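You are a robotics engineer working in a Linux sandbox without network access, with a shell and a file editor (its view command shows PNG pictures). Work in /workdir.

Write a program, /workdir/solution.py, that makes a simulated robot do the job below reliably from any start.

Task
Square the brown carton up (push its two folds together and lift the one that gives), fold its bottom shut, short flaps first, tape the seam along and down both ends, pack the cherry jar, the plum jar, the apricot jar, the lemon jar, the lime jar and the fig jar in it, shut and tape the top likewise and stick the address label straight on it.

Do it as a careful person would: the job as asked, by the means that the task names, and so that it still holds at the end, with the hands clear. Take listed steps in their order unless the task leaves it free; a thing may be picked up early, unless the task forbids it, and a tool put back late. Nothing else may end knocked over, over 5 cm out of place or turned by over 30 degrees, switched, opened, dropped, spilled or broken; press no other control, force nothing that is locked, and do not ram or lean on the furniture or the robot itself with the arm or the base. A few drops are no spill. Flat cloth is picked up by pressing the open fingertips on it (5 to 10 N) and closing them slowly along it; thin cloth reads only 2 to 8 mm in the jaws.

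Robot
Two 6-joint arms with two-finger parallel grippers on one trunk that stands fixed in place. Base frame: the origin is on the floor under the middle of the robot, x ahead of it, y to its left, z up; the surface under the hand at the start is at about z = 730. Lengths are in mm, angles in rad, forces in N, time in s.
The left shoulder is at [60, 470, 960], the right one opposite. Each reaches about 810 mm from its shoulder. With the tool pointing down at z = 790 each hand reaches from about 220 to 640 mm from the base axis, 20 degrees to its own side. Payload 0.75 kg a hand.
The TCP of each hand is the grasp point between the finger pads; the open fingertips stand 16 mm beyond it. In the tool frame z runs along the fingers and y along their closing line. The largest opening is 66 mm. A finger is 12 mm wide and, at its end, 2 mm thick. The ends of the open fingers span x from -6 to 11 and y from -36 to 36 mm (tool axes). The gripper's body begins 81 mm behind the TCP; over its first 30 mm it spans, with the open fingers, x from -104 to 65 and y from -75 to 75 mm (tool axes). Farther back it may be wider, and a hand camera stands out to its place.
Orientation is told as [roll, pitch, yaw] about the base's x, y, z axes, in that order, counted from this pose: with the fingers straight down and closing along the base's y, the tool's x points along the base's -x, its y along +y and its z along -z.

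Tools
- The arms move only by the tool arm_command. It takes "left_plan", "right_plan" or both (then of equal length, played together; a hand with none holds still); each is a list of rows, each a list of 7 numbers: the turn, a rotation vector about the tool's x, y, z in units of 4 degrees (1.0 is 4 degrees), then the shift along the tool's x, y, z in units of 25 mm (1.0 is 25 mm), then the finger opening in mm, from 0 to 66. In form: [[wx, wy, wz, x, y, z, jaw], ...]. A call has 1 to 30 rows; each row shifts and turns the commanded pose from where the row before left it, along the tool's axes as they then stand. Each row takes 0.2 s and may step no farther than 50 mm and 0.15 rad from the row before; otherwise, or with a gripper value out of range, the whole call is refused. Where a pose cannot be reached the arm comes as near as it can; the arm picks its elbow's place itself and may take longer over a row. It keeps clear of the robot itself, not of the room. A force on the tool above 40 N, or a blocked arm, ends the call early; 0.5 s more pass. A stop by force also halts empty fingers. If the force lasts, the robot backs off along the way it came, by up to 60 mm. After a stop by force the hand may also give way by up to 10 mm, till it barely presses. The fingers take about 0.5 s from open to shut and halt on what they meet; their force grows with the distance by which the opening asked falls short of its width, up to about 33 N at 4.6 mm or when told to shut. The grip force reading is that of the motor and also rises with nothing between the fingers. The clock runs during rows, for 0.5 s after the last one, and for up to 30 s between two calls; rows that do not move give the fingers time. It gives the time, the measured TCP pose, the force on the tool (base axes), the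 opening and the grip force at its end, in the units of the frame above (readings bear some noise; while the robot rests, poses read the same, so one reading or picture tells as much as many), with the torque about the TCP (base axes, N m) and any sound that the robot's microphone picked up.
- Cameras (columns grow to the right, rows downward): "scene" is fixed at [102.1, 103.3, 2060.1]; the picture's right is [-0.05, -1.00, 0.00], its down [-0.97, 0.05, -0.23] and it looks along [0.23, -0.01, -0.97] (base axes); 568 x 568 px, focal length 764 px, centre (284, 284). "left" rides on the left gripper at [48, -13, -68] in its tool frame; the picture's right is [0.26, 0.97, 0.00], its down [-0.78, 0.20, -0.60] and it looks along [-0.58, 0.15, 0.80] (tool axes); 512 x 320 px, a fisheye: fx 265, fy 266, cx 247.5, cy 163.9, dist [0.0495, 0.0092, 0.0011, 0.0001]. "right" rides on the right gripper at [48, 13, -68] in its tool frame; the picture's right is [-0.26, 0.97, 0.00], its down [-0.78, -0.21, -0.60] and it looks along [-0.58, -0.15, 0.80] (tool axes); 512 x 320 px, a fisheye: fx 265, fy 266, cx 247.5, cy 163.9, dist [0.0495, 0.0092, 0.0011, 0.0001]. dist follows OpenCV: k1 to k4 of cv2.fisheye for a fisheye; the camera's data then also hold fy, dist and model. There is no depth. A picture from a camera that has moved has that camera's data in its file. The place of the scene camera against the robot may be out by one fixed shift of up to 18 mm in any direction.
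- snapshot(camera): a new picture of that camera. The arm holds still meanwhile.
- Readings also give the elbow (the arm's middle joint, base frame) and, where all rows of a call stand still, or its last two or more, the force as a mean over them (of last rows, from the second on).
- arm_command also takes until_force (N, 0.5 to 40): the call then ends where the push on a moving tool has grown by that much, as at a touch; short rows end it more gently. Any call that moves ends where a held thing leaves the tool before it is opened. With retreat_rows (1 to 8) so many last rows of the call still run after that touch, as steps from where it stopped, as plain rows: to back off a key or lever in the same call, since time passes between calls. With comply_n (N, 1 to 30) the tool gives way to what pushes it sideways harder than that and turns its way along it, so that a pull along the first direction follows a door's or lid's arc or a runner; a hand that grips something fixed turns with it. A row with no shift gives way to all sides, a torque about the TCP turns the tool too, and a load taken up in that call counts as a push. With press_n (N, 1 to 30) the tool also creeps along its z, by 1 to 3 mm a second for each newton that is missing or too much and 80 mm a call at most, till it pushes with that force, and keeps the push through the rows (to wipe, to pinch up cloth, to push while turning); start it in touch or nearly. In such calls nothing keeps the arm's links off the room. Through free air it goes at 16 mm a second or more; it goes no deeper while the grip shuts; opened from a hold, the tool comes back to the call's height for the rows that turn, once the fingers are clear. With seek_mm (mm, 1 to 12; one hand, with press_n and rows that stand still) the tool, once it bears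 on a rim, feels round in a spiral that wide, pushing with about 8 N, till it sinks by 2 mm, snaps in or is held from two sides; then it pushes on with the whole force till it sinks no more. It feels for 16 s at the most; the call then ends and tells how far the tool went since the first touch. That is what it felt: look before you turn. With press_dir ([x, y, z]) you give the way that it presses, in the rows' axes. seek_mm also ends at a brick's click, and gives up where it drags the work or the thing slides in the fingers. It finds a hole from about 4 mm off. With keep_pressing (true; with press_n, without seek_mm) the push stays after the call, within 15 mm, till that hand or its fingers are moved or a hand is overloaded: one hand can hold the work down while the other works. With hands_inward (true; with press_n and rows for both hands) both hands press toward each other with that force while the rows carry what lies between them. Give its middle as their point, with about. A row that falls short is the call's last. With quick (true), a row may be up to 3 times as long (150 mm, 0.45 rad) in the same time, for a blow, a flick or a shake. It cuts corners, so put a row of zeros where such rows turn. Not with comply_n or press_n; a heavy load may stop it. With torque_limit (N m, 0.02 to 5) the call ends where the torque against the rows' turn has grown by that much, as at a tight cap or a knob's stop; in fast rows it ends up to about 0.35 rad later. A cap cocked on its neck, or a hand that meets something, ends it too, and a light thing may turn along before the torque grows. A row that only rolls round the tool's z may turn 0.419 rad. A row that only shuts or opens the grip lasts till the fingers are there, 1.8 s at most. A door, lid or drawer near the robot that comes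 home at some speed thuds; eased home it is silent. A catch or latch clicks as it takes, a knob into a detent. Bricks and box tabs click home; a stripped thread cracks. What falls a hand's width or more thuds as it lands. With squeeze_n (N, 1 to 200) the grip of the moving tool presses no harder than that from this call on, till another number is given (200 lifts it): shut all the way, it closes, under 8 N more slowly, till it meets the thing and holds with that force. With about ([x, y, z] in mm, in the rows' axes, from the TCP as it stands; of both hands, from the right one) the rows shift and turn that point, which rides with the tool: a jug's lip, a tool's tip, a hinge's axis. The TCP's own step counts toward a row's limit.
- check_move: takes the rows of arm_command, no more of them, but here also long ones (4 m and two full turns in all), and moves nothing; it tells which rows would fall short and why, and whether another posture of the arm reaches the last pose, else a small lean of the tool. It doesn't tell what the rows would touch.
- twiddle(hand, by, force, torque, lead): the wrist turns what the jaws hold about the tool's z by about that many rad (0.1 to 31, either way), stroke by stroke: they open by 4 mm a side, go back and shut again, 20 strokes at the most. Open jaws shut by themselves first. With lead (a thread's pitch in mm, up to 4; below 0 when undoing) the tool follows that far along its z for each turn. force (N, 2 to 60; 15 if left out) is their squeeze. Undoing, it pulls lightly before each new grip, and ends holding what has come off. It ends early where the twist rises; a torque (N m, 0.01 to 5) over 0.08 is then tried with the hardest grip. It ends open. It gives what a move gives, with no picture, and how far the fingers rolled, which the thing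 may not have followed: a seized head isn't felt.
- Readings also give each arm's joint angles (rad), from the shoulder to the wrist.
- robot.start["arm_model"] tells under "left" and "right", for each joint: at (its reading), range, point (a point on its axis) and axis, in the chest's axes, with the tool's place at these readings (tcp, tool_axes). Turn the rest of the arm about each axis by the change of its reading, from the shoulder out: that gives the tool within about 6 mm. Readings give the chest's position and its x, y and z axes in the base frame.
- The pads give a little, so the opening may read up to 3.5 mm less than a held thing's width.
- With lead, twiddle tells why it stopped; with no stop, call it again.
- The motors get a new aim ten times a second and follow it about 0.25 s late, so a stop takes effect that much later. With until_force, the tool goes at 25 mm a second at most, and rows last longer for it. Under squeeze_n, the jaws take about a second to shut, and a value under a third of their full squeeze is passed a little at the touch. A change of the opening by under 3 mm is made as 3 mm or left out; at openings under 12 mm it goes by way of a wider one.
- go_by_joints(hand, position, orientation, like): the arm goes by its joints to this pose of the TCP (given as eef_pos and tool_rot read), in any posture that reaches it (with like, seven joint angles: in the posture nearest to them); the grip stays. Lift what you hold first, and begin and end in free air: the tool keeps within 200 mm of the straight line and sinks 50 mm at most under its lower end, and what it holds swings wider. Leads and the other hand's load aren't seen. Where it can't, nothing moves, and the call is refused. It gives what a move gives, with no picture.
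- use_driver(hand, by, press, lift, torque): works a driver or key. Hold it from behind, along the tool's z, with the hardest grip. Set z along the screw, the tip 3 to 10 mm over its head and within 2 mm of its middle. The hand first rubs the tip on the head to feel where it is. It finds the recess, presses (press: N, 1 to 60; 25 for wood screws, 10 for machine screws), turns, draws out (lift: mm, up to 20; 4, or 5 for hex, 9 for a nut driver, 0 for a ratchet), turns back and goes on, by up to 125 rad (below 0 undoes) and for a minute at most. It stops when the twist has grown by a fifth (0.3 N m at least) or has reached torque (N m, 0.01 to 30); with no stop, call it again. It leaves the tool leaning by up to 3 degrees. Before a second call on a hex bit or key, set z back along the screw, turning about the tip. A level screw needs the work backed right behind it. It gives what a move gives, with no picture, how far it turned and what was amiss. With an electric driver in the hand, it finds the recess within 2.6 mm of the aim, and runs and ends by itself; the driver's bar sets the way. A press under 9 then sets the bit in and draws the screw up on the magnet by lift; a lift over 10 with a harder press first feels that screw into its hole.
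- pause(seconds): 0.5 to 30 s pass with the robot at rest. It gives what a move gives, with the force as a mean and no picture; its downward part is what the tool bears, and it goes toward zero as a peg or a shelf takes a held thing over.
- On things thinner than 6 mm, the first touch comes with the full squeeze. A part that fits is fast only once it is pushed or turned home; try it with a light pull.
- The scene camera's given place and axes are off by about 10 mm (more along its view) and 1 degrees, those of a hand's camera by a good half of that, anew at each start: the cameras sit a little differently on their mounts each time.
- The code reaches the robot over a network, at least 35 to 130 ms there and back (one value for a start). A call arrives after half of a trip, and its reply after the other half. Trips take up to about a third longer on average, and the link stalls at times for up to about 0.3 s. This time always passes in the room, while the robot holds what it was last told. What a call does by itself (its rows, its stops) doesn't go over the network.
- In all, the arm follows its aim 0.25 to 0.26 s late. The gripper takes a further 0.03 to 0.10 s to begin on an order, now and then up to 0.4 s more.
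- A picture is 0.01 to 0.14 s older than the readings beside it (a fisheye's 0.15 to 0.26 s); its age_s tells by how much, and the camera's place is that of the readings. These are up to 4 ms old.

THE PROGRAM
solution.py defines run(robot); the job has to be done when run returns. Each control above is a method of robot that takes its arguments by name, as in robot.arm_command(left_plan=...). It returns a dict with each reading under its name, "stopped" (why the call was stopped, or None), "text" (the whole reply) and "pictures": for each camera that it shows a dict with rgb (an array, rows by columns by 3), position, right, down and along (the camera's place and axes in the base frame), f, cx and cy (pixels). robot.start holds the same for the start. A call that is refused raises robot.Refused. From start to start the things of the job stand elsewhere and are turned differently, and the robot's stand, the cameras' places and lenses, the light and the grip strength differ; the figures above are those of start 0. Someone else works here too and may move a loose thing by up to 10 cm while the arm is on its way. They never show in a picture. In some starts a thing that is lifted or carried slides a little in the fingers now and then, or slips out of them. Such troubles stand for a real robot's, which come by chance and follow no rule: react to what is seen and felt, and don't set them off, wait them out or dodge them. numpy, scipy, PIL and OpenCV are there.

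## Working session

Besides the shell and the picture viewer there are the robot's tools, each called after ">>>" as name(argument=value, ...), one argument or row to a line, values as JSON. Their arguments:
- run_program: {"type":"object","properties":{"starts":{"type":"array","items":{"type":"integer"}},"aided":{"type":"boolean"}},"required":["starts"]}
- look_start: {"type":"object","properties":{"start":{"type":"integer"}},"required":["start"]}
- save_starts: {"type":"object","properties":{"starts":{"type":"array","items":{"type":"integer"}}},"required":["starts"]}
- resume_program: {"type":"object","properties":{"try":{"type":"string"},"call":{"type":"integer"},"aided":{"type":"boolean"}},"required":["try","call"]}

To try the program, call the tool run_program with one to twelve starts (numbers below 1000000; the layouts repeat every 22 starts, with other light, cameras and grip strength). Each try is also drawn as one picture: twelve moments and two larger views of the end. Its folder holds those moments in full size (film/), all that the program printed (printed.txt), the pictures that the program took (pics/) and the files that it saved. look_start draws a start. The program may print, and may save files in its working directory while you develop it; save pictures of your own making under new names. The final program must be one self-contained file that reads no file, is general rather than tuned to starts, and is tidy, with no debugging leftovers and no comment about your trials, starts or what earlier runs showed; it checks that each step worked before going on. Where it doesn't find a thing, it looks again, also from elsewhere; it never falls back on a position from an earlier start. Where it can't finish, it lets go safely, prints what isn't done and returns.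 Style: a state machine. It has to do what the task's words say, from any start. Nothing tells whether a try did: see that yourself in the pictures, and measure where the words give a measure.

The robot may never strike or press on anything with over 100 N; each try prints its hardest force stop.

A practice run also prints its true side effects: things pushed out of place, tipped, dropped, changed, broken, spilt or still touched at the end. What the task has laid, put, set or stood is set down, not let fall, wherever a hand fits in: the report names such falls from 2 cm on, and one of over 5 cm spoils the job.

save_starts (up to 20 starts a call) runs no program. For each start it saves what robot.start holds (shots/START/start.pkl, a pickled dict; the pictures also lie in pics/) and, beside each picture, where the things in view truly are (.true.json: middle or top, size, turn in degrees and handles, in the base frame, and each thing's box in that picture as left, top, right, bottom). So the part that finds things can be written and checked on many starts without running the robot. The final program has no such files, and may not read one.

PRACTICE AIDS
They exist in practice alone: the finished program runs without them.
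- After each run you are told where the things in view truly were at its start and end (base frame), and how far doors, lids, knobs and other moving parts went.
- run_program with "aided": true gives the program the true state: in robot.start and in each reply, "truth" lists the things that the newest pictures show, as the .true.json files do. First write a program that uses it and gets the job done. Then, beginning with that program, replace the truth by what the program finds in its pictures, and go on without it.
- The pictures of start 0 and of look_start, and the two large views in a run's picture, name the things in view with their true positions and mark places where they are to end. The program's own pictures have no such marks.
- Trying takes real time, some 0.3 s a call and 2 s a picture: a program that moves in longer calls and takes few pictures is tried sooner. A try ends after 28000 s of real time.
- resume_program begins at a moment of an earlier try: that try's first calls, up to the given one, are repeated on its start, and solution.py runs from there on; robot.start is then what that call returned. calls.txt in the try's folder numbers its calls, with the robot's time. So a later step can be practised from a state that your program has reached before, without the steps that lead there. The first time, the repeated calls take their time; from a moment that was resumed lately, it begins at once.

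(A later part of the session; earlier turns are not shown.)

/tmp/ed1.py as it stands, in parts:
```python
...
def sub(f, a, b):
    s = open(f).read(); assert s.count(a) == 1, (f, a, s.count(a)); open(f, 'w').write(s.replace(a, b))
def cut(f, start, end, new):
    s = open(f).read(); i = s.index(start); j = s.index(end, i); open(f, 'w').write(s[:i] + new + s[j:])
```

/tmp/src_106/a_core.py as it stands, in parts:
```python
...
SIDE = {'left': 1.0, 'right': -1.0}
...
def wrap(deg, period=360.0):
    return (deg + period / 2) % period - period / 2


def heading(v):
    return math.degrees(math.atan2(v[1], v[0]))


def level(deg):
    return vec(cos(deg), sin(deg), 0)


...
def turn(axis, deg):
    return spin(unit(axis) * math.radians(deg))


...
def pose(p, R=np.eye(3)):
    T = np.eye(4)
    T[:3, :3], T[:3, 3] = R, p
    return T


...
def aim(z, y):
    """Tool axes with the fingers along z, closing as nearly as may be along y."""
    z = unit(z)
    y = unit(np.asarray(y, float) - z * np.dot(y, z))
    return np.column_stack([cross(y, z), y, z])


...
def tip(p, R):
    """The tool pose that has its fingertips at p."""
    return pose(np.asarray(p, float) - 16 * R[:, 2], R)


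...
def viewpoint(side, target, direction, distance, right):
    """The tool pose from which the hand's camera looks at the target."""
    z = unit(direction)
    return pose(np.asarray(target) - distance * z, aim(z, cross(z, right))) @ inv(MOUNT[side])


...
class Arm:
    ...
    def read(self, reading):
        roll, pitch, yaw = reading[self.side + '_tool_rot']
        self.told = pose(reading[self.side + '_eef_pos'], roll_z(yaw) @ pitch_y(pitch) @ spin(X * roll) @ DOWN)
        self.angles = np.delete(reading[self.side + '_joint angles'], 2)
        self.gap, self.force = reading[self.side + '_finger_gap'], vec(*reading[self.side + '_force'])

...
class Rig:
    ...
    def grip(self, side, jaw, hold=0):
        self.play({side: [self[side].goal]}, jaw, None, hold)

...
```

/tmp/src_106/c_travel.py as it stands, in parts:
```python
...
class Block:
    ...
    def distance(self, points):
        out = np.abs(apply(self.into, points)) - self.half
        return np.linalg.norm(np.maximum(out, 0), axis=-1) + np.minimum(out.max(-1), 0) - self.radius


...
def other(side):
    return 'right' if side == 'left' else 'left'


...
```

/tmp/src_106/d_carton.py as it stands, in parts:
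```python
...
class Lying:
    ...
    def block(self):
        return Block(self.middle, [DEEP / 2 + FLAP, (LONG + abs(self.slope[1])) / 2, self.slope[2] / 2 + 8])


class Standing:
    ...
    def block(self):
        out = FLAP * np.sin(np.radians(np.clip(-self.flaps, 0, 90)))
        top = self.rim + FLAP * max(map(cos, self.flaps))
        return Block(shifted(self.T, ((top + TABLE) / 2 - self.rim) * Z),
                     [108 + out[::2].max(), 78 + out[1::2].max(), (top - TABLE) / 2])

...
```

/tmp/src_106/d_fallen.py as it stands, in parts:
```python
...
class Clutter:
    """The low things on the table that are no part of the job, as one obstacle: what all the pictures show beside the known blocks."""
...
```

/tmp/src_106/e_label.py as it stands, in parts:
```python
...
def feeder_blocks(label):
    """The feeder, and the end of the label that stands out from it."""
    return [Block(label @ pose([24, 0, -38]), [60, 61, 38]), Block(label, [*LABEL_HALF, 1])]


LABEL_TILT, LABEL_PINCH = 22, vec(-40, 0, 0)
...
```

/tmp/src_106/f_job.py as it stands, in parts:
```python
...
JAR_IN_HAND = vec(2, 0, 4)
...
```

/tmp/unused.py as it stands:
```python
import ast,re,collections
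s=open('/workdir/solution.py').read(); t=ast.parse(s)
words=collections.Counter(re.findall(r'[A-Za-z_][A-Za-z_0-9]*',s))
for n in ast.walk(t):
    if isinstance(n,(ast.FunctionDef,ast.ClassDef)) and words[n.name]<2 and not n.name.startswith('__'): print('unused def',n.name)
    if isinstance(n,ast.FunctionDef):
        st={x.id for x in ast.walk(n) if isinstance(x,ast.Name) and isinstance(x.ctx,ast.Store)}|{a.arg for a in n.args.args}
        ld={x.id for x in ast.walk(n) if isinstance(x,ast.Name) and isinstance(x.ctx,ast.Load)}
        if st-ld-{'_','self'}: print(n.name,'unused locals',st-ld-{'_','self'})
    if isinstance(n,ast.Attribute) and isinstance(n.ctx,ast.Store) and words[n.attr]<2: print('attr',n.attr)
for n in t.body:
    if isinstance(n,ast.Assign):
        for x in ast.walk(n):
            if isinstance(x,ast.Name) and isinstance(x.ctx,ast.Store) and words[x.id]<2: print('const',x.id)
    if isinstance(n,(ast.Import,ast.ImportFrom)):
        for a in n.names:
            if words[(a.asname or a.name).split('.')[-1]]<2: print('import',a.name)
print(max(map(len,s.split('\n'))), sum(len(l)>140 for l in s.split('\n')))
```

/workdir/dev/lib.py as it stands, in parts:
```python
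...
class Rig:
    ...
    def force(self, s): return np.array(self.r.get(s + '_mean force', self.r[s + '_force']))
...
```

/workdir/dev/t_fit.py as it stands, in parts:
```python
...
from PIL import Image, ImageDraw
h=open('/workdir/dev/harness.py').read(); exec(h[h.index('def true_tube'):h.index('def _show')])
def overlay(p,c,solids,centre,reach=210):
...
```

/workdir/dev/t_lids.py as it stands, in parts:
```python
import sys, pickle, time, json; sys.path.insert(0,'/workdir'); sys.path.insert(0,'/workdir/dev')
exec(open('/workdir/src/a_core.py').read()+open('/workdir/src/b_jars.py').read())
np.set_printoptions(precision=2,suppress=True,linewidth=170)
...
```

```bash
cd /workdir; sed -n 1,100p src/b_jars.py; sed -n 133,189p src/b_jars.py; cat src/e_label.py
```

```text
# ---------------------------------------------------------------- finding the jars

JARS = ('cherry', 'plum', 'apricot', 'lemon', 'lime', 'fig')
LID_COLOURS = {'cherry': (0.72, 0.13, 0.16), 'plum': (0.40, 0.20, 0.55), 'apricot': (0.95, 0.48, 0.14),
               'lemon': (0.92, 0.78, 0.16), 'lime': (0.30, 0.58, 0.20), 'fig': (0.40, 0.25, 0.19)}
JAR_RADIUS, LID_RADIUS, JAR_HEIGHT = 24.0, 23.0, 46.0
LID_LEVEL = TABLE + JAR_HEIGHT


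def balanced(picture):
    """The picture with the table's colour made 1, 1, 1."""
    if not hasattr(picture, 'white'):
        rgb = picture.rgb[::4, ::4].reshape(-1, 3).astype(float) + 1
        pale = rgb[rgb.min(1) > 0.72 * rgb.max(1)]
        pale = pale if len(pale) > 100 else rgb
        picture.white = np.median(pale[pale.sum(1) >= np.percentile(pale.sum(1), 70)], axis=0)
    return (picture.rgb / picture.white).astype(np.float32)


def plan_view(picture, low, high, z, step):
    """The picture as it lies on a level: its colours, where it shows anything, and the points."""
    xs, ys = np.meshgrid(np.arange(low[0], high[0], step), np.arange(low[1], high[1], step), indexing='ij')
    points = np.stack([xs, ys, np.full(xs.shape, z)], -1)
    pixels = picture.project(points)
    sight = points - picture.T[:3, 3]
    steep = -sight[..., 2] > 0.42 * np.linalg.norm(sight, axis=-1)
    return sample(balanced(picture), pixels), picture.shows(pixels) & steep, points


def lid_candidates(picture, low, high, z):
    """Places where an even, coloured disc of a lid's size stands out from all that is round it."""
    step = 2.0
    colours, shown, points = plan_view(picture, low, high, z, step)
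    image = np.log(cv2.GaussianBlur(colours, (0, 0), 0.8) + 0.08)
    disc = cv2.circle(np.zeros((19, 19), np.float32), (9, 9), 9, 1.0, -1)
    disc /= disc.sum()
    mean = cv2.filter2D(image, -1, disc)
    spread = np.sqrt(np.maximum(cv2.filter2D(image * image, -1, disc) - mean * mean, 0).sum(-1))
    contrast = [np.linalg.norm(np.roll(image, np.round(14 * level(a)[:2]).astype(int), (0, 1)) - mean, axis=-1)
                for a in range(0, 360, 20)]
    score = np.percentile(contrast, 15, axis=0) / (spread + 0.04) * shown * (np.ptp(mean, axis=-1) > 0.06)
    peaks = (score == cv2.dilate(score, np.ones((15, 15), np.uint8))) & (score > 1.0)
    return points[peaks][np.argsort(-score[peaks])[:14]]


def trace_lid(picture, centre):
    """Fit the lid's rim near a guess; its near half may not show against the jar. Gives its middle and its colour, or None."""
    image = balanced(picture)
    angles = np.radians(np.arange(0, 360, 9))
    ways = np.stack([np.cos(angles), np.sin(angles), 0 * angles], -1)
    terms = np.stack([np.cos(angles), np.sin(angles), 1 + 0 * angles, np.cos(2 * angles), np.sin(2 * angles)], -1)
    radii, far = np.arange(12, 34, 0.5), ways @ unit(centre - picture.T[:3, 3]) > -0.1
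    for _ in range(3):
        pixels = picture.project(centre + ways[:, None] * radii[:, None])
        profile = sample(image, pixels)
        inner = sum(np.roll(profile[:, :8].mean(1, keepdims=True), k, 0) for k in (-1, 0, 1)) / 3
        change = np.linalg.norm(profile - inner, axis=-1) / (np.linalg.norm(inner, axis=-1) + 1e-3)
        slope = cv2.GaussianBlur(np.gradient(change, axis=1), (7, 1), 1.0)
        onset = radii[np.argmax(slope / (0.12 + change) * np.exp(-0.5 * ((radii - LID_RADIUS) / 7) ** 2), axis=1), None]
        slope = np.where(np.abs(radii - onset - 1) <= 3, slope, 0)
        peak = np.maximum(slope - 0.6 * slope.max(1, keepdims=True), 1e-9)
        rim = peak @ radii / peak.sum(1) - LID_RADIUS
        seen = picture.shows(pixels[:, 24]) & (slope.max(1) > 0.006)
        weight = trust = seen * np.minimum(slope.max(1) / 0.03, 1)
        for _ in range(6):
            normal = terms.T * weight @ terms + np.diag([0.01, 0.01, 0.5, 3, 3])
            fit = np.linalg.solve(normal, terms.T * weight @ rim)
            miss = rim - terms @ fit
            weight = trust / (1 + (miss / 0.8) ** 2)
        centre = centre + vec(fit[0], fit[1], 0)
    good = seen & (np.abs(miss) < 1.3)
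    if max(good.mean(), good[far].mean() - 0.1) > 0.72 and abs(fit[2]) < 3.5 and np.hypot(*fit[:2]) < 2:
        return centre, np.median(profile[:, :6].reshape(-1, 3), axis=0)
    return None


def lid_misfit(colour, name):
    """How badly a colour fits that of a jar's lid, in any light and under any glare; under 1 it fits."""
    parts = np.column_stack([LID_COLOURS[name], np.ones(3)])
    light, glare = np.clip(np.linalg.lstsq(parts, colour, rcond=None)[0], (0.15, -0.05), (1.5, 0.75))
    miss = np.linalg.norm(parts @ (light, glare) - colour) / (np.ptp(colour) + 0.1) + 0.06 * abs(math.log(light))
    return miss / 0.27 if np.ptp(colour) > 0.04 else 9.0


def lid_name(colour):
    return min(JARS, key=lambda name: lid_misfit(colour, name))


def find_lids(picture, low=(170, -380), high=(760, 480), z=LID_LEVEL):
    """The lids that a picture shows, as (middle, colour)."""
    found = []
    for guess in lid_candidates(picture, low, high, z):
        lid = trace_lid(picture, guess)
        if lid and lid_misfit(lid[1], lid_name(lid[1])) < 1 and all(np.linalg.norm(lid[0] - other) > 20 for other, _ in found):
            found.append(lid)
    return found


        pixels = (np.argwhere(parts == np.bincount(root[root > 0]).argmax())[:, ::-1] + 0.5) / 4 - 0.5
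        reach = pixels @ outward
        corners.append(pixels[reach > reach.max() - 1.5].mean(0))
    return np.array(corners)


def adjust(rig, sightings, corners, jars, noise):
    """Fit the joints' offsets, the cameras' mounts and the jars' places to (picture, jar, pixel) sightings."""
    names = list(jars)
    pictures = list(dict.fromkeys(picture for picture, _, _ in sightings))
    doubt = np.concatenate([JOINT_DOUBT, MOUNT_DOUBT] * 2 + [SCENE_DOUBT, np.full(2 * len(names), 60.0)])

    def misses(x):
        v = x * doubt
        for arm, part in zip(rig.arms.values(), v[:24].reshape(2, 12)):
            arm.offset, arm.mount = part[:6], pose(part[6:9], spin(part[9:]))
        rig.scene_shift = pose(v[24:27], spin(v[27:30]))
        for picture in pictures:
            rig.place(picture)
        places = {name: jars[name] + (*shift, 0) for name, shift in zip(names, v[30:].reshape(-1, 2))}
        miss = [picture.project(places[name]) - pixel for picture, name, pixel in sightings]
        for picture, pixels in corners:
            side = picture.camera
            miss += list((picture.project(FINGER_CORNERS[side], MOUNT[side] @ rig[side].mount) - pixels) / 5)
        return np.array(miss), places

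    def residuals(x, scale):
        miss = misses(x)[0] / scale
        size = np.linalg.norm(miss, axis=1, keepdims=True) + 1e-9
        return np.concatenate([(miss * np.sqrt(4 * np.log1p(size ** 2 / 4)) / size).ravel(), x])

    x = np.zeros(len(doubt))
    for scale in (8 * noise, 3 * noise, noise):
        x = least_squares(residuals, x, args=(scale,), max_nfev=15, ftol=1e-4).x
    miss, places = misses(x)
    return places, np.linalg.norm(miss, axis=1)


def calibrate(rig, pictures):
    """Learn the errors of both arms and of all cameras from the lids in many pictures. Gives the jars' places."""
    seen = [(picture, lid_name(colour), middle) for picture in pictures for middle, colour in find_lids(picture)]
    jars = {name: np.median([middle for _, other, middle in seen if other == name], axis=0)
            for name in JARS if sum(other == name for _, other, _ in seen) >= 2}
    if len(jars) < 4:
        raise Trouble('too few jars in view to calibrate the arms')
    by_hand = [[picture for picture in pictures if picture.camera == side] for side in SIDE]
    corners = [(views[0], finger_corners(views)) for views in by_hand]
    jars, _ = adjust(rig, [(p, name, p.project(middle)) for p, name, middle in seen if name in jars], corners, jars, 1.0)
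    for picture in pictures:
        rig.place(picture)
    lids = [(picture, name, trace_lid(picture, jars[name])) for picture in pictures for name in jars]
    sightings = [(picture, name, picture.project(lid[0])) for picture, name, lid in lids if lid]
    jars, miss = adjust(rig, sightings, corners, jars, 0.6)
    for side in SIDE:
        if sum(m < 1.5 and picture.camera == side for m, (picture, _, _) in zip(miss, sightings)) < 10:
            raise Trouble(f'too few sightings to calibrate the {side} arm')
    return jars


# ---------------------------------------------------------------- the label
# Its frame is in its middle, x from the end that overhangs the feeder to the other one.

LABEL_HALF, LABEL_LEVEL = vec(57, 38), TABLE + 75


def feeder_blocks(label):
    """The feeder, and the end of the label that stands out from it."""
    return [Block(label @ pose([24, 0, -38]), [60, 61, 38]), Block(label, [*LABEL_HALF, 1])]


LABEL_TILT, LABEL_PINCH = 22, vec(-40, 0, 0)


def label_holds(side):
    """Poses, in the label's frame, in which a hand pinches the free end from its own side."""
    return [tip(LABEL_PINCH, turn(Y, LABEL_TILT) @ turn(Z, -SIDE[side] * swing) @ aim(X, up * Z)) for swing in (30, 15, 45, 60, 75, 0) for up in (1, -1)]


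def peel_path(label, hold):
    before = backed(hold, 35)
    return [label @ T for T in (shifted(before, 70 * Z), before, hold, shifted(hold, vec(-8, 0, 25)), shifted(hold, vec(0, 0, 110)))]


def lay_path(side, place, hold):
    """The far end of the label meets the carton first; the hand comes down about that end, and draws out.

    The left hand reaches across the carton, so it tips up on the way to keep its body off the card.
    """
    steeper = {'left': 0.5, 'right': 0}[side]
    arc = [about(LABEL_HALF[0] * X, Y, a) @ about(LABEL_PINCH, Y, steeper * (40 - a) - a) @ hold for a in (40, 22, 12, 4)]
    return [place @ T for T in (*arc, shifted(arc[-1], vec(-45, 0, 10)))]


def touch_paths(side, place):
    """The ways in which a hand presses on the label, spot by spot from its far end on, and keeps out of the other hand's way."""
    paths = []
    for toward, lean in {'left': ((180, 25), (205, 25), (225, 25), (230, 38)), 'right': ((73, 42), (88, 42), (73, 30))}[side]:
        touches = [place @ tip([along, 0, 1], aim(leaning(level(toward), lean), level(toward + 90))) for along in (48, 28, 8, -10, -30, -48)]
        paths += either_roll([shifted(touches[0], 55 * Z), *touches, shifted(touches[3], 60 * Z)])
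    return paths


def spot_label(picture):
    """The label's pose on its feeder, or None: a pale oblong with a dark frame round three of its sides."""
    step, reach = 3.0, 29
    colours, shown, points = plan_view(picture, (360, -400), (840, 320), LABEL_LEVEL, step)
    light = np.where(shown, np.clip(colours.min(2), 0.4, 1.3), 0.8).astype(np.float32)
    grid = np.stack(np.meshgrid(*[np.arange(-reach, reach + 1) * step] * 2, [0], indexing='ij'), -1)[:, :, 0]
    best = 0.5, None
    for yaw in range(-48, 49, 4):
        a, b, _ = np.moveaxis(grid @ turn(Z, yaw), -1, 0)
        inside = (np.abs(a) < LABEL_HALF[0] - 1) & (np.abs(b) < LABEL_HALF[1] - 1) & (a > -20)
        frame = (-20 < a) & (a < 78) & (np.abs(b) < 56) & ((a > LABEL_HALF[0] + 1) | (np.abs(b) > LABEL_HALF[1] + 1))
        score = cv2.filter2D(light, -1, (inside / inside.sum() - frame / frame.sum()).astype(np.float32))
        if score.max() > best[0]:
            best = score.max(), pose(points[np.unravel_index(score.argmax(), score.shape)], turn(Z, yaw))
    traced = None if best[1] is None else trace_label(picture, best[1])
    return best[1] if traced is None else traced


def trace_label(picture, label):
    """Fit the label's edges near a guess of its pose. Gives its pose, or None if too little of them shows."""
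    light = balanced(picture).min(2)
    spots = [(a, b) for a in np.linspace(-50, 50, 15) for b in (-38, 38)] + [(a, b) for a in (-57, 57) for b in np.linspace(-32, 32, 11)]
    spots = np.array([(a, b, 0) for a, b in spots])
    outward = np.sign(spots) * (np.abs(spots) == (*LABEL_HALF, 1))
    terms = np.column_stack([outward[:, :2], np.cross(spots, outward)[:, 2]])
    for reach in (12, 6, 4):
        offsets = np.linspace(-reach, reach, 41)
        pixels = picture.project(apply(label, spots[:, None] + outward[:, None] * offsets[:, None]))
        profile = cv2.GaussianBlur(sample(light, pixels), (5, 1), 1.2)
        fall = np.gradient(np.maximum.accumulate(profile[:, ::-1], axis=1), axis=1)[:, ::-1]
        peak = np.maximum(fall - 0.6 * fall.max(1, keepdims=True), 1e-9)
        edge, seen = peak @ offsets / peak.sum(1), picture.shows(pixels[:, 20]) & (np.ptp(profile, axis=1) > 0.12)
        weight = seen.astype(float)
        for _ in range(8):
            fit = np.linalg.solve(terms.T * weight @ terms + np.diag([0.01, 0.01, 10]), terms.T * weight @ edge)
            miss = edge - terms @ fit
            weight = seen / (1 + (miss / 1.0) ** 2)
        label = label @ pose([*fit[:2], 0], roll_z(fit[2]))
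    good = seen & (np.abs(miss) < 2)
    return label if good[:30].sum() > 14 and good[30:].sum() > 6 else None
```

```bash
cd /workdir; wc -l src/*.py solution.py; python3 /tmp/unused.py; sed -n 40,55p src/a_core.py; sed -n 240,275p src/a_core.py; grep -n "wrap(" -r src dev/harness.py; grep -n "viewpoint" -r src dev/harness.py
```

```text
   487 src/a_core.py
   189 src/b_jars.py
    79 src/c_fit.py
   197 src/c_travel.py
   164 src/d_carton.py
    74 src/d_fallen.py
   104 src/e_gun.py
    85 src/e_label.py
  1111 src/f_job.py
  2439 solution.py
  4929 total
unused def wrap
unused def viewpoint
unused def run
bent unused locals {'hinge'}
153 21
    return math.sin(math.radians(deg))


def cos(deg):
    return math.cos(math.radians(deg))


def wrap(deg, period=360.0):
    return (deg + period / 2) % period - period / 2


def heading(v):
    return math.degrees(math.atan2(v[1], v[0]))


def level(deg):

def _mount(position, right, down):
    z = unit(cross(right, down))
    return pose(position, aim(z, down))


MOUNT = {'left': _mount([47.6, -12.6, -67.3], [0.26, 0.97, 0], [-0.78, 0.2, -0.6]),
         'right': _mount([47.6, 12.6, -68.9], [-0.26, 0.97, 0], [-0.78, -0.21, -0.6])}


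def viewpoint(side, target, direction, distance, right):
    """The tool pose from which the hand's camera looks at the target."""
    z = unit(direction)
    return pose(np.asarray(target) - distance * z, aim(z, cross(z, right))) @ inv(MOUNT[side])


class Picture:
    def __init__(self, camera, data):
        self.camera, self.rgb = camera, np.ascontiguousarray(data['rgb'], np.uint8)
        self.fisheye = data.get('model') == 'fisheye'
        self.T = self.told = pose(data['position'], aim(data['along'], data['down']))
        self.focal, self.centre = vec(data['f'], data.get('fy', data['f'])), vec(data['cx'], data['cy'])
        self.dist = np.asarray(data.get('dist', [0] * 4), float)

    def project(self, points, T=None):
        T = self.T if T is None else T
        p = (np.asarray(points, float) - T[:3, 3]) @ T[:3, :3]
        if not self.fisheye:
            return self.centre + self.focal * p[..., :2] / np.maximum(p[..., 2:], 1.0)
        r = np.maximum(np.hypot(p[..., 0], p[..., 1]), 1e-9)
        angle = np.arctan2(r, p[..., 2])
        return self.centre + self.focal * p[..., :2] * (angle * np.polyval([*self.dist[::-1], 1], angle ** 2) / r)[..., None]

    def shows(self, pixels, border=2):
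        return np.all((pixels >= border) & (pixels <= np.array(self.rgb.shape[1::-1]) - 1 - border), axis=-1)

src/a_core.py:47:def wrap(deg, period=360.0):
dev/harness.py:67:    yaw = ref + wrap(heading(C[:3, 0]) - ref, 180); flaps = list(guess.flaps) if isinstance(guess, Standing) else [0] * 4
dev/harness.py:70:    S = Standing(*C[:2, 3], yaw, wrap(heading(C[:3, :3] @ P['back wall']) - yaw - 90, 180), *flaps, rim=guess.rim if isinstance(guess, Standing) else C[2, 3] + 56); S.tilt = vec(*C[2, :2], C[2, 3] + 56)
src/a_core.py:250:def viewpoint(side, target, direction, distance, right):
```

```bash
cd /workdir; grep -n "def work" -A60 src/f_job.py | head -150; tail -30 src/f_job.py
```

```text
119:    def work(self):
120-        state = 'survey'
121-        while state != 'done':
122-            self.visits[state, self.seams] += 1
123-            self.tries = self.visits[state, self.seams] - 1
124-            if self.tries >= TRIES.get(state, 4):
125-                return self.give_up(state)
126-            try:
127-                state = self.step(state)
128-            except (Trouble, ValueError) as trouble:
129-                print(f'{state}: {trouble}')
130-                state = 'recover'
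131-        print('The carton is packed, taped and labelled.')
132-
133-    def step(self, state):
134-        return getattr(self, state)()
135-
136-    def next_state(self):
137-        """What is to be done next, going by how the carton was last seen."""
138-        carton = self.carton
139-        if self.missing in self.jars:
140-            return 'pick_up'
141-        if isinstance(carton, Lying):
142-            return 'stand' if carton.opening > 64 else 'square' if carton.opening > 8 else 'make_room'
143-        short, long = carton.flaps[::2], carton.flaps[1::2]
144-        if self.sealed:
145-            return 'fetch_gun'
146-        if self.seams == 2:
147-            return 'fetch_label'
148-        if self.seams == 1 and not carton.upright:
149-            return 'flip'
150-        if carton.upright and (self.jars or max(short) < 68) and not carton.stands_at(PACK_PLACE, 25, 10):
151-            return 'draw_near'
152-        if carton.upright and self.jars:
153-            return 'spread' if max(carton.flaps) > -26 else 'pack'
154-        if min(long) > 20 or carton.upright and long[0] > 25:
155-            return 'fetch_gun' if min(long) > 42 else 'press_long'
156-        if min(short) < 68:
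157-            return 'crease' if min(short) < 11 and not carton.upright else 'fold_short'
158-        if carton.upright:
159-            return 'fold_over' if long[0] > -22 and carton.stands_at(SHUT_PLACE, 20, 7) else 'raise_long'
160-        return 'fold_long' if long[1] < 20 else 'fold_last'
161-
162-    def recover(self):
163-        """Draw both hands back from what they touch, put back what they carry, and look."""
164-        rig = self.rig
165-        rig.call('pause', seconds=1.0)
166-        for side, arm in rig.arms.items():
167-            if len(rig.loads[side]) and arm.gap < 12:
168-                if self.carried:
169-                    self.jars[self.missing] = vec(*arm.at[:2, 3], LID_LEVEL)
170-                self.gun_dropped |= self.gun_grip is not None
171-                rig.loads[side], self.carried, self.gun_grip = (), None, None
172-            if apart(arm.sent, arm.told)[0] > 50:
173-                arm.restart()
174-            holding = len(rig.loads[side]) or self.label_hand and self.label_hand[0] == side
175-            arm.goal, arm.trim, arm.bearing = arm.q, np.zeros(6), np.zeros(3)
176-            with suppress(Stopped):
177-                rig.play({side: [arm.goal]}, None if holding else min(arm.gap + 14, 66), NO_PUSH, hold=1)
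178-        for side, arm in rig.arms.items():
179-            if side == 'left' and self.gun_grip is not None:
        if self.on_feeder(rig.picture('scene')):
            raise Trouble('the label is still on its feeder')
        self.laid = True
        rig.move(**{side: path[1:-1]}, mm=8, hold=1)
        self.note('laid')
        way_off = self.press_label(other(side), 4)
        rig.grip(side, 14, hold=1)
        rig.move(**{side: path[-1]}, mm=8)
        self.note('out')
        rig.move(**{side: shifted(backed(path[-1], 30), 50 * Z)}, mm=30)
        rig.move(**way_off, mm=30, push=NO_PUSH)
        return 'smooth_label'

    def smooth_label(self):
        self.rig.park('right')
        self.rig.move(**self.press_label('left', 6), mm=30, push=NO_PUSH)
        return 'check_label'

    def check_label(self):
        place = self.label_place
        traced = [trace_label(picture, place) for picture in (*self.rig.peek(place[:3, 3], 300), self.glance())]
        self.note(f'label {[None if label is None else np.round(apart(label, place), 1).tolist() for label in traced]}')
        if any(label is not None and apart(label, place)[1] < 8 for label in traced):
            return 'done'
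        self.laid = not self.on_feeder(self.scene)
        raise Trouble('the label does not lie straight on the carton')


def run(robot):
    Job(robot).work()
```

```bash
cd /workdir; sed -n 60,135p src/f_job.py; sed -n 179,235p src/f_job.py; awk 'length>140{print FILENAME":"FNR": "$0}' src/*.py
```

```text
    return ways_down([jar_hold(lid, yaw, lean) for yaw in range(0, 360, 15)], blocks)


# Holds in the frame of a lying jar: those in which it can be stood up, and those, across it or by its ends, in which it can only be moved.
RIGHTING = [jar_hold(0 * Z, 180 * (lean < 0), lean) for lean in (52, -42, 62, -32)]
MOVING = [jar_hold(0 * Z, 180 * (lean < 0), lean) for lean in (90, -90, 105, -105, 75, -75, 120, -120, 135, -135)]
MOVING += [pose(-JAR_HEIGHT / 2 * Z, aim(level(lean), end * Z)) @ pose(-JAR_IN_HAND) for lean in (0, 15, -15, 30, -30, 45, -45) for end in (1, -1)]


def slot_paths(carton, side, slot):
    """The ways down to a place in the carton; the hand may come leaning, for more reach."""
    u, v, floor, yaw, lean = slot
    lid = apply(carton.T, [u, v, 0]) * (1, 1, 0) + (LID_LEVEL + floor + 1) * Z
    T, axis = jar_hold(lid, carton.yaw + yaw, lean), cross(lid - shoulder(side), Z)
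    return [[shifted(about(lid, axis, tilt) @ T, 175 * Z), shifted(about(lid, axis, tilt / 3) @ T, 115 * Z), shifted(T, 60 * Z), T]
            for tilt in (0, 12, 24)]


# The stages of squaring: the carton's opening, how far each hand is inside its fold, the hands' leans,
# how far each is up the slanting wall, and how far the left one is off the table.
SQUARING = [(32, 3, 3, (32, 30), 0, 148, 5), (55, 3, 3, (42, 38), 0, 146, 8), (70, 1, 3, (52, 45), 12, 143, 8),
            (84, -2, -2, (62, 45), 42, 141), (100, 0, 0, (68, 45), 55, 140), (120, 0, 0, (70, 45), 60, 140)]


class Folds:
    """The hands at the two folds of the lying carton.

    On the table each leans such that the edge of its inner fingertip is as high as the middle of its fold.
    """

    def __init__(self, carton, gap):
        self.carton, self.gap, self.raised = carton, gap, dict.fromkeys(SIDE, 0)
        self.edges = {'left': vec(0, -2, 16), 'right': vec(0, gap / 2 + 2, 16)}

    def hands(self, opening, left_in, right_in, leans=(30, 28), left_up=0, right_up=150, lift=0, tilt=0):
        frame = blend(self.carton.T, OPENED_PLACE, np.clip((opening - max(self.carton.opening, 30)) / 45, 0, 1))
        wall = vec(0, -cos(opening), sin(opening))
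        left = (105 - left_in) * Y + left_up * wall + (2 + lift) * Z
        right = apply(about(left, X, -tilt), (right_in - 105) * Y + right_up * wall + (self.gap + 4) * sin(28) * Z)
        return {side: frame @ pose(point + self.raised[side] * Z, turn(X, -SIDE[side] * lean) @ DOWN) @ pose(-self.edges[side])
                for side, point, lean in zip(SIDE, (left, right), leans)}

    def squeeze(self, left, right):
        return {'left': -left * self.carton.T[:3, 1], 'right': right * self.carton.T[:3, 1]}

    def span(self, rig):
        return np.linalg.norm(np.subtract(*[apply(rig[side].at, edge) for side, edge in self.edges.items()]))


class Job:
    """The state machine. Each state is a method that does one step, checks it, and gives the name of the next state."""

    def __init__(self, robot):
        self.rig, self.visits = Traveller(robot), Counter()
        self.scene = self.carton = self.label = self.clutter = None
        self.jars, self.packed = {}, {}  # the lids on the table, and those in the carton in its frame
        self.seams, self.sealed, self.gun_dropped, self.laid = 0, False, False, False
        self.carried = self.missing = self.gun_home = self.gun_grip = self.label_hand = None

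    def work(self):
        state = 'survey'
        while state != 'done':
            self.visits[state, self.seams] += 1
            self.tries = self.visits[state, self.seams] - 1
            if self.tries >= TRIES.get(state, 4):
                return self.give_up(state)
            try:
                state = self.step(state)
            except (Trouble, ValueError) as trouble:
                print(f'{state}: {trouble}')
                state = 'recover'
        print('The carton is packed, taped and labelled.')

    def step(self, state):
        return getattr(self, state)()

            if side == 'left' and self.gun_grip is not None:
                rig.back_off(side, 20 * Z + 15 * unit((apply(arm.at, self.gun_grip[:3, 3]) - self.carton.T[:3, 3]) * (1, 1, 0)))
            elif np.abs(arm.q - PARK).max() > 0.2:
                rig.back_off(side, 50 * Z if arm.at[2, 2] < -0.93 else -75 * arm.at[:3, 2])
        if self.carried or self.label_hand or self.gun_grip is not None:
            return 'return_jar' if self.carried else 'lay_label' if self.label_hand else 'return_gun'
        if self.sealed and not self.gun_dropped:
            return 'check_tape'
        if self.label is None or self.laid:
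            return 'smooth_label' if self.laid else 'survey'
        self.look(self.carton, *self.carton.hinges)
        return self.next_state()

    def give_up(self, state):
        rig = self.rig
        for side, arm in rig.arms.items():
            try:
                if len(rig.loads[side]):
                    rig.call('arm_command', until_force=12, **{side + '_plan': [[0, 0, 0, *(-0.5 * arm.told[2, :3]).tolist(), 0]] * 30})
                    arm.restart()
                    rig.grip(side, 66, hold=2)
                    rig.loads[side] = ()
                    rig.back_off(side, 30 * Z)
                rig.park(side)
            except Trouble as trouble:
                print(f'The {side} hand stays where it is: {trouble}')
        missing = ['tape the bottom'] * (self.seams < 1) + [f'pack the {name} jar' for name in JARS if name not in self.packed]
        print(f"Stopped at '{state}'. Not done: " + ', '.join(missing + ['tape the top'] * (self.seams < 2) + ['stick the label on']))

    # ------------------------------------------------------------ looking

    def survey(self):
        """Calibrate the arms and the cameras on the jars' lids, and find the things."""
        rig = self.rig
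        for side in SIDE:
            rig.go_by_joints(side, PARK)
        pictures, overviews = [rig.picture('scene')], []
        for left, right in zip(SURVEY['left'], SURVEY['right']):
            rig.travel(66, left=vec(*left) + 0.07 * self.tries, right=vec(*right) + 0.07 * self.tries)
            pictures += [rig.picture(side) for side in SIDE]
            overviews.append(rig.picture('scene'))
        rig.park()
        self.jars = calibrate(rig, pictures)
        for picture in overviews:
            rig.place(picture)
        for arm in rig.arms.values():
            arm.goal = arm.q
        self.look(spot_carton(pictures, Lying(*FLAT_PLACE[:2, 3], 0, 2)))
        for name in JARS:
            if name not in self.jars:
                self.jars[name] = self.find_jar(name)
        self.find_label()
        self.clutter = Clutter([self.scene, *overviews], [self.carton.block(), *feeder_blocks(self.label), *map(jar_block, self.jars.values())])
        return self.next_state()

    def glance(self):
        self.rig.park()
src/d_carton.py:71:         """The corners of the floor, if there is one yet, of each wall and of each upper flap, in the order in which they cover each other."""
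src/d_carton.py:126:                    for view, brown, image in zip(self.views, self.browns, self.drawings(values))) - 60 * np.sqrt(doubt).sum() * len(self.views)
src/e_label.py:19:     return [tip(LABEL_PINCH, turn(Y, LABEL_TILT) @ turn(Z, -SIDE[side] * swing) @ aim(X, up * Z)) for swing in (30, 15, 45, 60, 75, 0) for up in (1, -1)]
src/e_label.py:41:         touches = [place @ tip([along, 0, 1], aim(leaning(level(toward), lean), level(toward + 90))) for along in (48, 28, 8, -10, -30, -48)]
src/f_job.py:39: SLOTS = [(0, 29, 3, 232, -6), (0, -29, 3, 52, -6), (64, 33, 7, 224, -14), (64, -33, 7, 136, -14), (-64, 33, 7, -44, -14), (-64, -33, 7, 44, -14)]
src/f_job.py:66: MOVING += [pose(-JAR_HEIGHT / 2 * Z, aim(level(lean), end * Z)) @ pose(-JAR_IN_HAND) for lean in (0, 15, -15, 30, -30, 45, -45) for end in (1, -1)]
src/f_job.py:231:         self.clutter = Clutter([self.scene, *overviews], [self.carton.block(), *feeder_blocks(self.label), *map(jar_block, self.jars.values())])
src/f_job.py:296:                   if all(np.linalg.norm(p - known) > 25 for known in others) and all(part.distance(p) > 10 for part in self.carton.parts[:1])]
src/f_job.py:434:         for (side, hold, path), spot in product(self.ways_to_pick_up(jar, RIGHTING if upright else MOVING, blocks), self.spots_for(name)[:120:3]):
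src/f_job.py:436:             onward = ways_down([place @ hold for place in places if upright or any(self.ways_to_pick_up(place, RIGHTING[:1], blocks))], blocks)
src/f_job.py:452:         self.note(f'loose {np.round(apply(jar, -23 * Z))} {jar[2, 2]:.0f} {heading(jar[:3, 2]):.0f} {getattr(self.rig, "recent", {}).get(name + " jar")}')
src/f_job.py:513:         outside = folds.hands(0, -14, -12) if self.carton.opening < 8 else folds.hands(self.carton.opening, -18, -18, stages[0][3], 0, 146, 8)
src/f_job.py:634:         left, right = rig.begin(0, **{side: self.push_paths(side, i, self.carton.flaps[i], last, rest, leans) for side, i in zip(SIDE, flaps)})
src/f_job.py:658:         roll, = rig.begin(40, right=either_roll([shifted(backed(roll[0], 70), 12 * Z), shifted(roll[0], 20 * Z), *roll, backed(roll[-1], 85)]))
src/f_job.py:730:         """From a view of the roll down to the handle; tilting so that the wrist stays bent, and askew where the forearm would be at its end."""
src/f_job.py:840:         """Roll along an end wall, where the gun yields in the grip by an unknown measure. Gives at how many stages the tape took, and the force."""
src/f_job.py:911:             return tube @ pose(grip, turn(Y, 90 * (quarter + 1))) @ tip(half * s * Y, aim(leaning(-s * Y, 90 + swing * (1 - t) - 7 * t), s * X))
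src/f_job.py:919:         options = [{side: rig.prefer(side, [self.stroke(side, quarter, along, swing) for swing in (0, 5, -5, 10, 15)], 0.07) for side in SIDE}
src/f_job.py:971:         for part, mm, hold in ((slice(1, 2), 20, 0), (slice(2, 6), 9, 0), (slice(6, 10), 9, 3), (slice(10, 13), 9, 0), (slice(13, 14), 25, 0)):
src/f_job.py:1009:         shifts = sorted(product((0, -20, 40), (0, 45, -40, 85, 125, 165), (0, -25, 25)), key=lambda shift: np.linalg.norm(np.multiply(shift, (1, 1, 3))))
src/f_job.py:1044:         closer = [label for label in (trace_label(picture, self.label) for picture in rig.peek(self.label[:3, 3], 260)) if label is not None]
src/f_job.py:1062:         """Press on so many spots of the label, and stay on the last. The fingertips would drag the label if they slid. Gives the way off."""
```

```bash
cd /workdir; sed -n 1,20p dev/harness.py; cat dev/dryall.sh; cat /tmp/ed1.py; cat dev/mk.py
```

```text
# ---- dev only
import pickle, sys, types, base64, traceback, time as _time
SLOW = 200
np.set_printoptions(precision=2, suppress=True, linewidth=170)
DRY = False
import builtins
def _log(*a):
    if DRY: return builtins.print(*a)
    with open('log.txt', 'a') as f: builtins.print(*a, file=f)
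_M = types.ModuleType('sol'); sys.modules['sol'] = _M; _mod = Rig.__module__
for _n, _c in list(globals().items()):
    if isinstance(_c, type) and _c.__module__ == _mod and _n[0] != '_' and _n not in dir(__import__('builtins')): _c.__module__ = 'sol'; setattr(_M, _n, _c)
_call = Rig.call
def _logged(self, name, **a):
    self.n = getattr(self, 'n', 0) + 1
    w0 = _time.time(); t0 = getattr(self, 'time', 0); r = _call(self, name, **a); self.wall = _time.time() - w0
    if not DRY and name != 'snapshot' and self.wall > 6 + 6 * (r.get('time', t0) - t0):
        _log(f"  SLOW #{self.n} {self.wall:.0f} s for {r.get('time', t0) - t0:.1f}"); self.slow = getattr(self, 'slow', 0) + self.wall
cd /workdir; cp solution.py /tmp/dry_solution.py
(for s in 0 1 2 3 4 5 6 7 8 9 10; do timeout 200 python3 dev/dry.py $s 2>&1 | tail -3; done > /tmp/d1.txt) &
(for s in 11 12 13 14 15 16 17 18 19 20 21; do timeout 200 python3 dev/dry.py $s 2>&1 | tail -3; done > /tmp/d2.txt) &
wait; cat /tmp/d1.txt /tmp/d2.txt
import re
def sub(f, a, b):
    s = open(f).read(); assert s.count(a) == 1, (f, a, s.count(a)); open(f, 'w').write(s.replace(a, b))
def cut(f, start, end, new):
    s = open(f).read(); i = s.index(start); j = s.index(end, i); open(f, 'w').write(s[:i] + new + s[j:])
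"""mk.py [from=RUN:state[:k]] [first=state] [stop=state] [quiet] [see] [extra files] -> solution.py"""
import sys, glob, base64, os, py_compile
os.chdir('/workdir'); o = dict(a.split('=') for a in sys.argv[1:] if '=' in a); extra = [a for a in sys.argv[1:] if a.endswith('.py')]
src = ''.join(open(f).read() for f in sorted(glob.glob('src/[a-y]_*.py')))
resume = None
if 'from' in o:
    run, state, *k = o['from'].split(':'); d = sorted(glob.glob(f'runs/{run}*'))[-1]
    f = sorted(glob.glob(f'{d}/ck_*_{state}.pkl'))[int(k[0]) if k else 0]; resume = base64.b64encode(open(f, 'rb').read()).decode()
    n = int(os.path.basename(f).split('_')[1]); print('resume', os.path.basename(d), n, open(d + '/calls.txt').read().split('\n')[n - 1])
src += f"\nRESUME = {resume!r}\nFIRST = {o.get('first')!r}\nSTOP = {o.get('stop')!r}\nTROUBLES = {o.get('troubles', 99)}\nSHADOW = {'shadow' in sys.argv}\n"
src += open('dev/harness.py').read() + ''.join(open(f).read() for f in extra)
if 'final' in sys.argv: src = ''.join(l for f in sorted(glob.glob('src/[a-y]_*.py')) for l in open(f) if 'self.note(' not in l)
open('solution.py', 'w').write(src); py_compile.compile('solution.py', doraise=True)
```

```bash
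cd /workdir; cp -r src /tmp/src_107a; cat > /tmp/e.py <<'EOF'
exec(open('/tmp/ed1.py').read())
A='/workdir/src/a_core.py'; F='/workdir/src/f_job.py'; D='/workdir/src/d_carton.py'; L='/workdir/src/e_label.py'
cut(A,'def wrap(','def heading(','')
cut(A,'def viewpoint(','class Picture:','')
sub('/workdir/dev/harness.py','SLOW = 200\n','SLOW = 200\ndef wrap(deg, period=360.0): return (deg + period / 2) % period - period / 2\n')
sub(D,'"""The corners of the floor, if there is one yet, of each wall and of each upper flap, in the order in which they cover each other."""','"""The corners of the floor, if there is one yet, the walls and the upper flaps, in the order in which they cover each other."""')
sub(L,"    return [tip(LABEL_PINCH, turn(Y, LABEL_TILT) @ turn(Z, -SIDE[side] * swing) @ aim(X, up * Z)) for swing in (30, 15, 45, 60, 75, 0) for up in (1, -1)]",
"    return [tip(LABEL_PINCH, turn(Y, LABEL_TILT) @ turn(Z, -SIDE[side] * swing) @ aim(X, up * Z))\n            for swing in (30, 15, 45, 60, 75, 0) for up in (1, -1)]")
sub(L,"level(toward + 90))) for along in (48, 28, 8, -10, -30, -48)]","level(toward + 90)))\n                   for along in (48, 28, 8, -10, -30, -48)]")
sub(F,"(0, -29, 3, 52, -6), (64, 33, 7, 224, -14),","(0, -29, 3, 52, -6),\n         (64, 33, 7, 224, -14),")
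sub(F,"@ pose(-JAR_IN_HAND) for lean in (0, 15, -15, 30, -30, 45, -45) for end","@ pose(-JAR_IN_HAND)\n           for lean in (0, 15, -15, 30, -30, 45, -45) for end")
sub(F,"        self.clutter = Clutter([self.scene, *overviews], [self.carton.block(), *feeder_blocks(self.label), *map(jar_block, self.jars.values())])\n",
"        known = [self.carton.block(), *feeder_blocks(self.label), *map(jar_block, self.jars.values())]\n        self.clutter = Clutter([self.scene, *overviews], known)\n")
sub(F,"for known in others) and all(part.distance(p)","for known in others)\n                  and all(part.distance(p)")
sub(F,'"""From a view of the roll down to the handle; tilting so that the wrist stays bent, and askew where the forearm would be at its end."""','"""From a view of the roll down to the handle; tilted so that the wrist stays bent, askew where the forearm would be at its end."""')
sub(F,'"""Roll along an end wall, where the gun yields in the grip by an unknown measure. Gives at how many stages the tape took, and the force."""','"""Roll along an end wall, where the gun yields in the grip. Gives at how many stages the tape took, and the force."""')
sub(F,'"""Press on so many spots of the label, and stay on the last. The fingertips would drag the label if they slid. Gives the way off."""','"""Press on so many spots of the label, without sliding, which would drag it, and stay on the last. Gives the way off."""')
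sub(F,"except (Trouble, ValueError) as trouble:\n                print(f'{state}: {trouble}')","except Exception as trouble:  # whatever it is, the hands have to be made safe\n                print(f'{state}: {trouble}')")
EOF
python3 /tmp/e.py; awk 'length>140{print FILENAME":"FNR}' src/*.py; for n in $(awk 'length>140{print FNR}' src/f_job.py); do sed -n "$((n-1)),$((n+1))p" src/f_job.py; echo ---; done; sed -n 122,128p src/d_carton.py; grep -n "def work" -A16 dev/harness.py; grep -n "\.force\b" src/*.py
```

```text
src/d_carton.py:126
src/f_job.py:438
src/f_job.py:440
src/f_job.py:456
src/f_job.py:517
src/f_job.py:638
src/f_job.py:662
src/f_job.py:915
src/f_job.py:923
src/f_job.py:975
src/f_job.py:1013
src/f_job.py:1048
        rig, blocks = self.rig, self.obstacles(name)
        for (side, hold, path), spot in product(self.ways_to_pick_up(jar, RIGHTING if upright else MOVING, blocks), self.spots_for(name)[:120:3]):
            places = [(standing_pose if upright else fallen_pose)(*spot[:2], yaw) for yaw in range(0, 360, 20)]
---
            places = [(standing_pose if upright else fallen_pose)(*spot[:2], yaw) for yaw in range(0, 360, 20)]
            onward = ways_down([place @ hold for place in places if upright or any(self.ways_to_pick_up(place, RIGHTING[:1], blocks))], blocks)
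            if rig.can(side, onward, 0.12):
---
        jar = self.find_loose(name)
        self.note(f'loose {np.round(apply(jar, -23 * Z))} {jar[2, 2]:.0f} {heading(jar[:3, 2]):.0f} {getattr(self.rig, "recent", {}).get(name + " jar")}')
        self.jars[name] = vec(*jar[:2, 3], LID_LEVEL)
---
        stages = [stage for stage in SQUARING if stage[0] > self.carton.opening + 4]
        outside = folds.hands(0, -14, -12) if self.carton.opening < 8 else folds.hands(self.carton.opening, -18, -18, stages[0][3], 0, 146, 8)
        rig.begin({'left': 0, 'right': folds.gap},
---
        rig = self.rig
        left, right = rig.begin(0, **{side: self.push_paths(side, i, self.carton.flaps[i], last, rest, leans) for side, i in zip(SIDE, flaps)})
        for part, mm, rows in ((slice(1, 2), 20, 0), (slice(2, 12), 10, 15), (slice(12, 17), 7, 0), (slice(17, 18), 25, 0)):
---
        above = shifted(hold[1], 115 * Z - 10 * carton.u)
        roll, = rig.begin(40, right=either_roll([shifted(backed(roll[0], 70), 12 * Z), shifted(roll[0], 20 * Z), *roll, backed(roll[-1], 85)]))
        rig.move(right=roll[1:3], mm=12, hold=1)
---
            tube = pose([x, y, height + lift], turn(Z, yaw)) @ pose(-30 * sin(a) * X, turn(Y, -a))
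            return tube @ pose(grip, turn(Y, 90 * (quarter + 1))) @ tip(half * s * Y, aim(leaning(-s * Y, 90 + swing * (1 - t) - 7 * t), s * X))

---
        rig = self.rig
        options = [{side: rig.prefer(side, [self.stroke(side, quarter, along, swing) for swing in (0, 5, -5, 10, 15)], 0.07) for side in SIDE}
                   for along in (6, 25, 45, -15)[self.tries:]]
---
        left, right = rig.begin(60, **paths)
        for part, mm, hold in ((slice(1, 2), 20, 0), (slice(2, 6), 9, 0), (slice(6, 10), 9, 3), (slice(10, 13), 9, 0), (slice(13, 14), 25, 0)):
            rig.move(left=left[part], right=right[part], mm=mm, hold=hold)
---
        """Drag the open carton to where the named jar can be taken from among the blocks. Gives the next state, or None."""
        shifts = sorted(product((0, -20, 40), (0, 45, -40, 85, 125, 165), (0, -25, 25)), key=lambda shift: np.linalg.norm(np.multiply(shift, (1, 1, 3))))
        for place in np.add(PACK_PLACE, shifts[1:]) if self.seams == 1 else ():
---
        self.find_label()
        closer = [label for label in (trace_label(picture, self.label) for picture in rig.peek(self.label[:3, 3], 260)) if label is not None]
        self.label = blend(closer[0], closer[-1], 0.5) if closer else self.label
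---

    def score(self, values):
        doubt = np.abs(values - self.guess.values) / np.abs(self.guess.strides).max(0)
        return sum(view.area_support(image > 0, brown) + 4 * view.edge_support(image)
                   for view, brown, image in zip(self.views, self.browns, self.drawings(values))) - 60 * np.sqrt(doubt).sum() * len(self.views)

    def agreement(self, values):
src/a_core.py:287:        self.gap, self.force = reading[self.side + '_finger_gap'], vec(*reading[self.side + '_force'])
```

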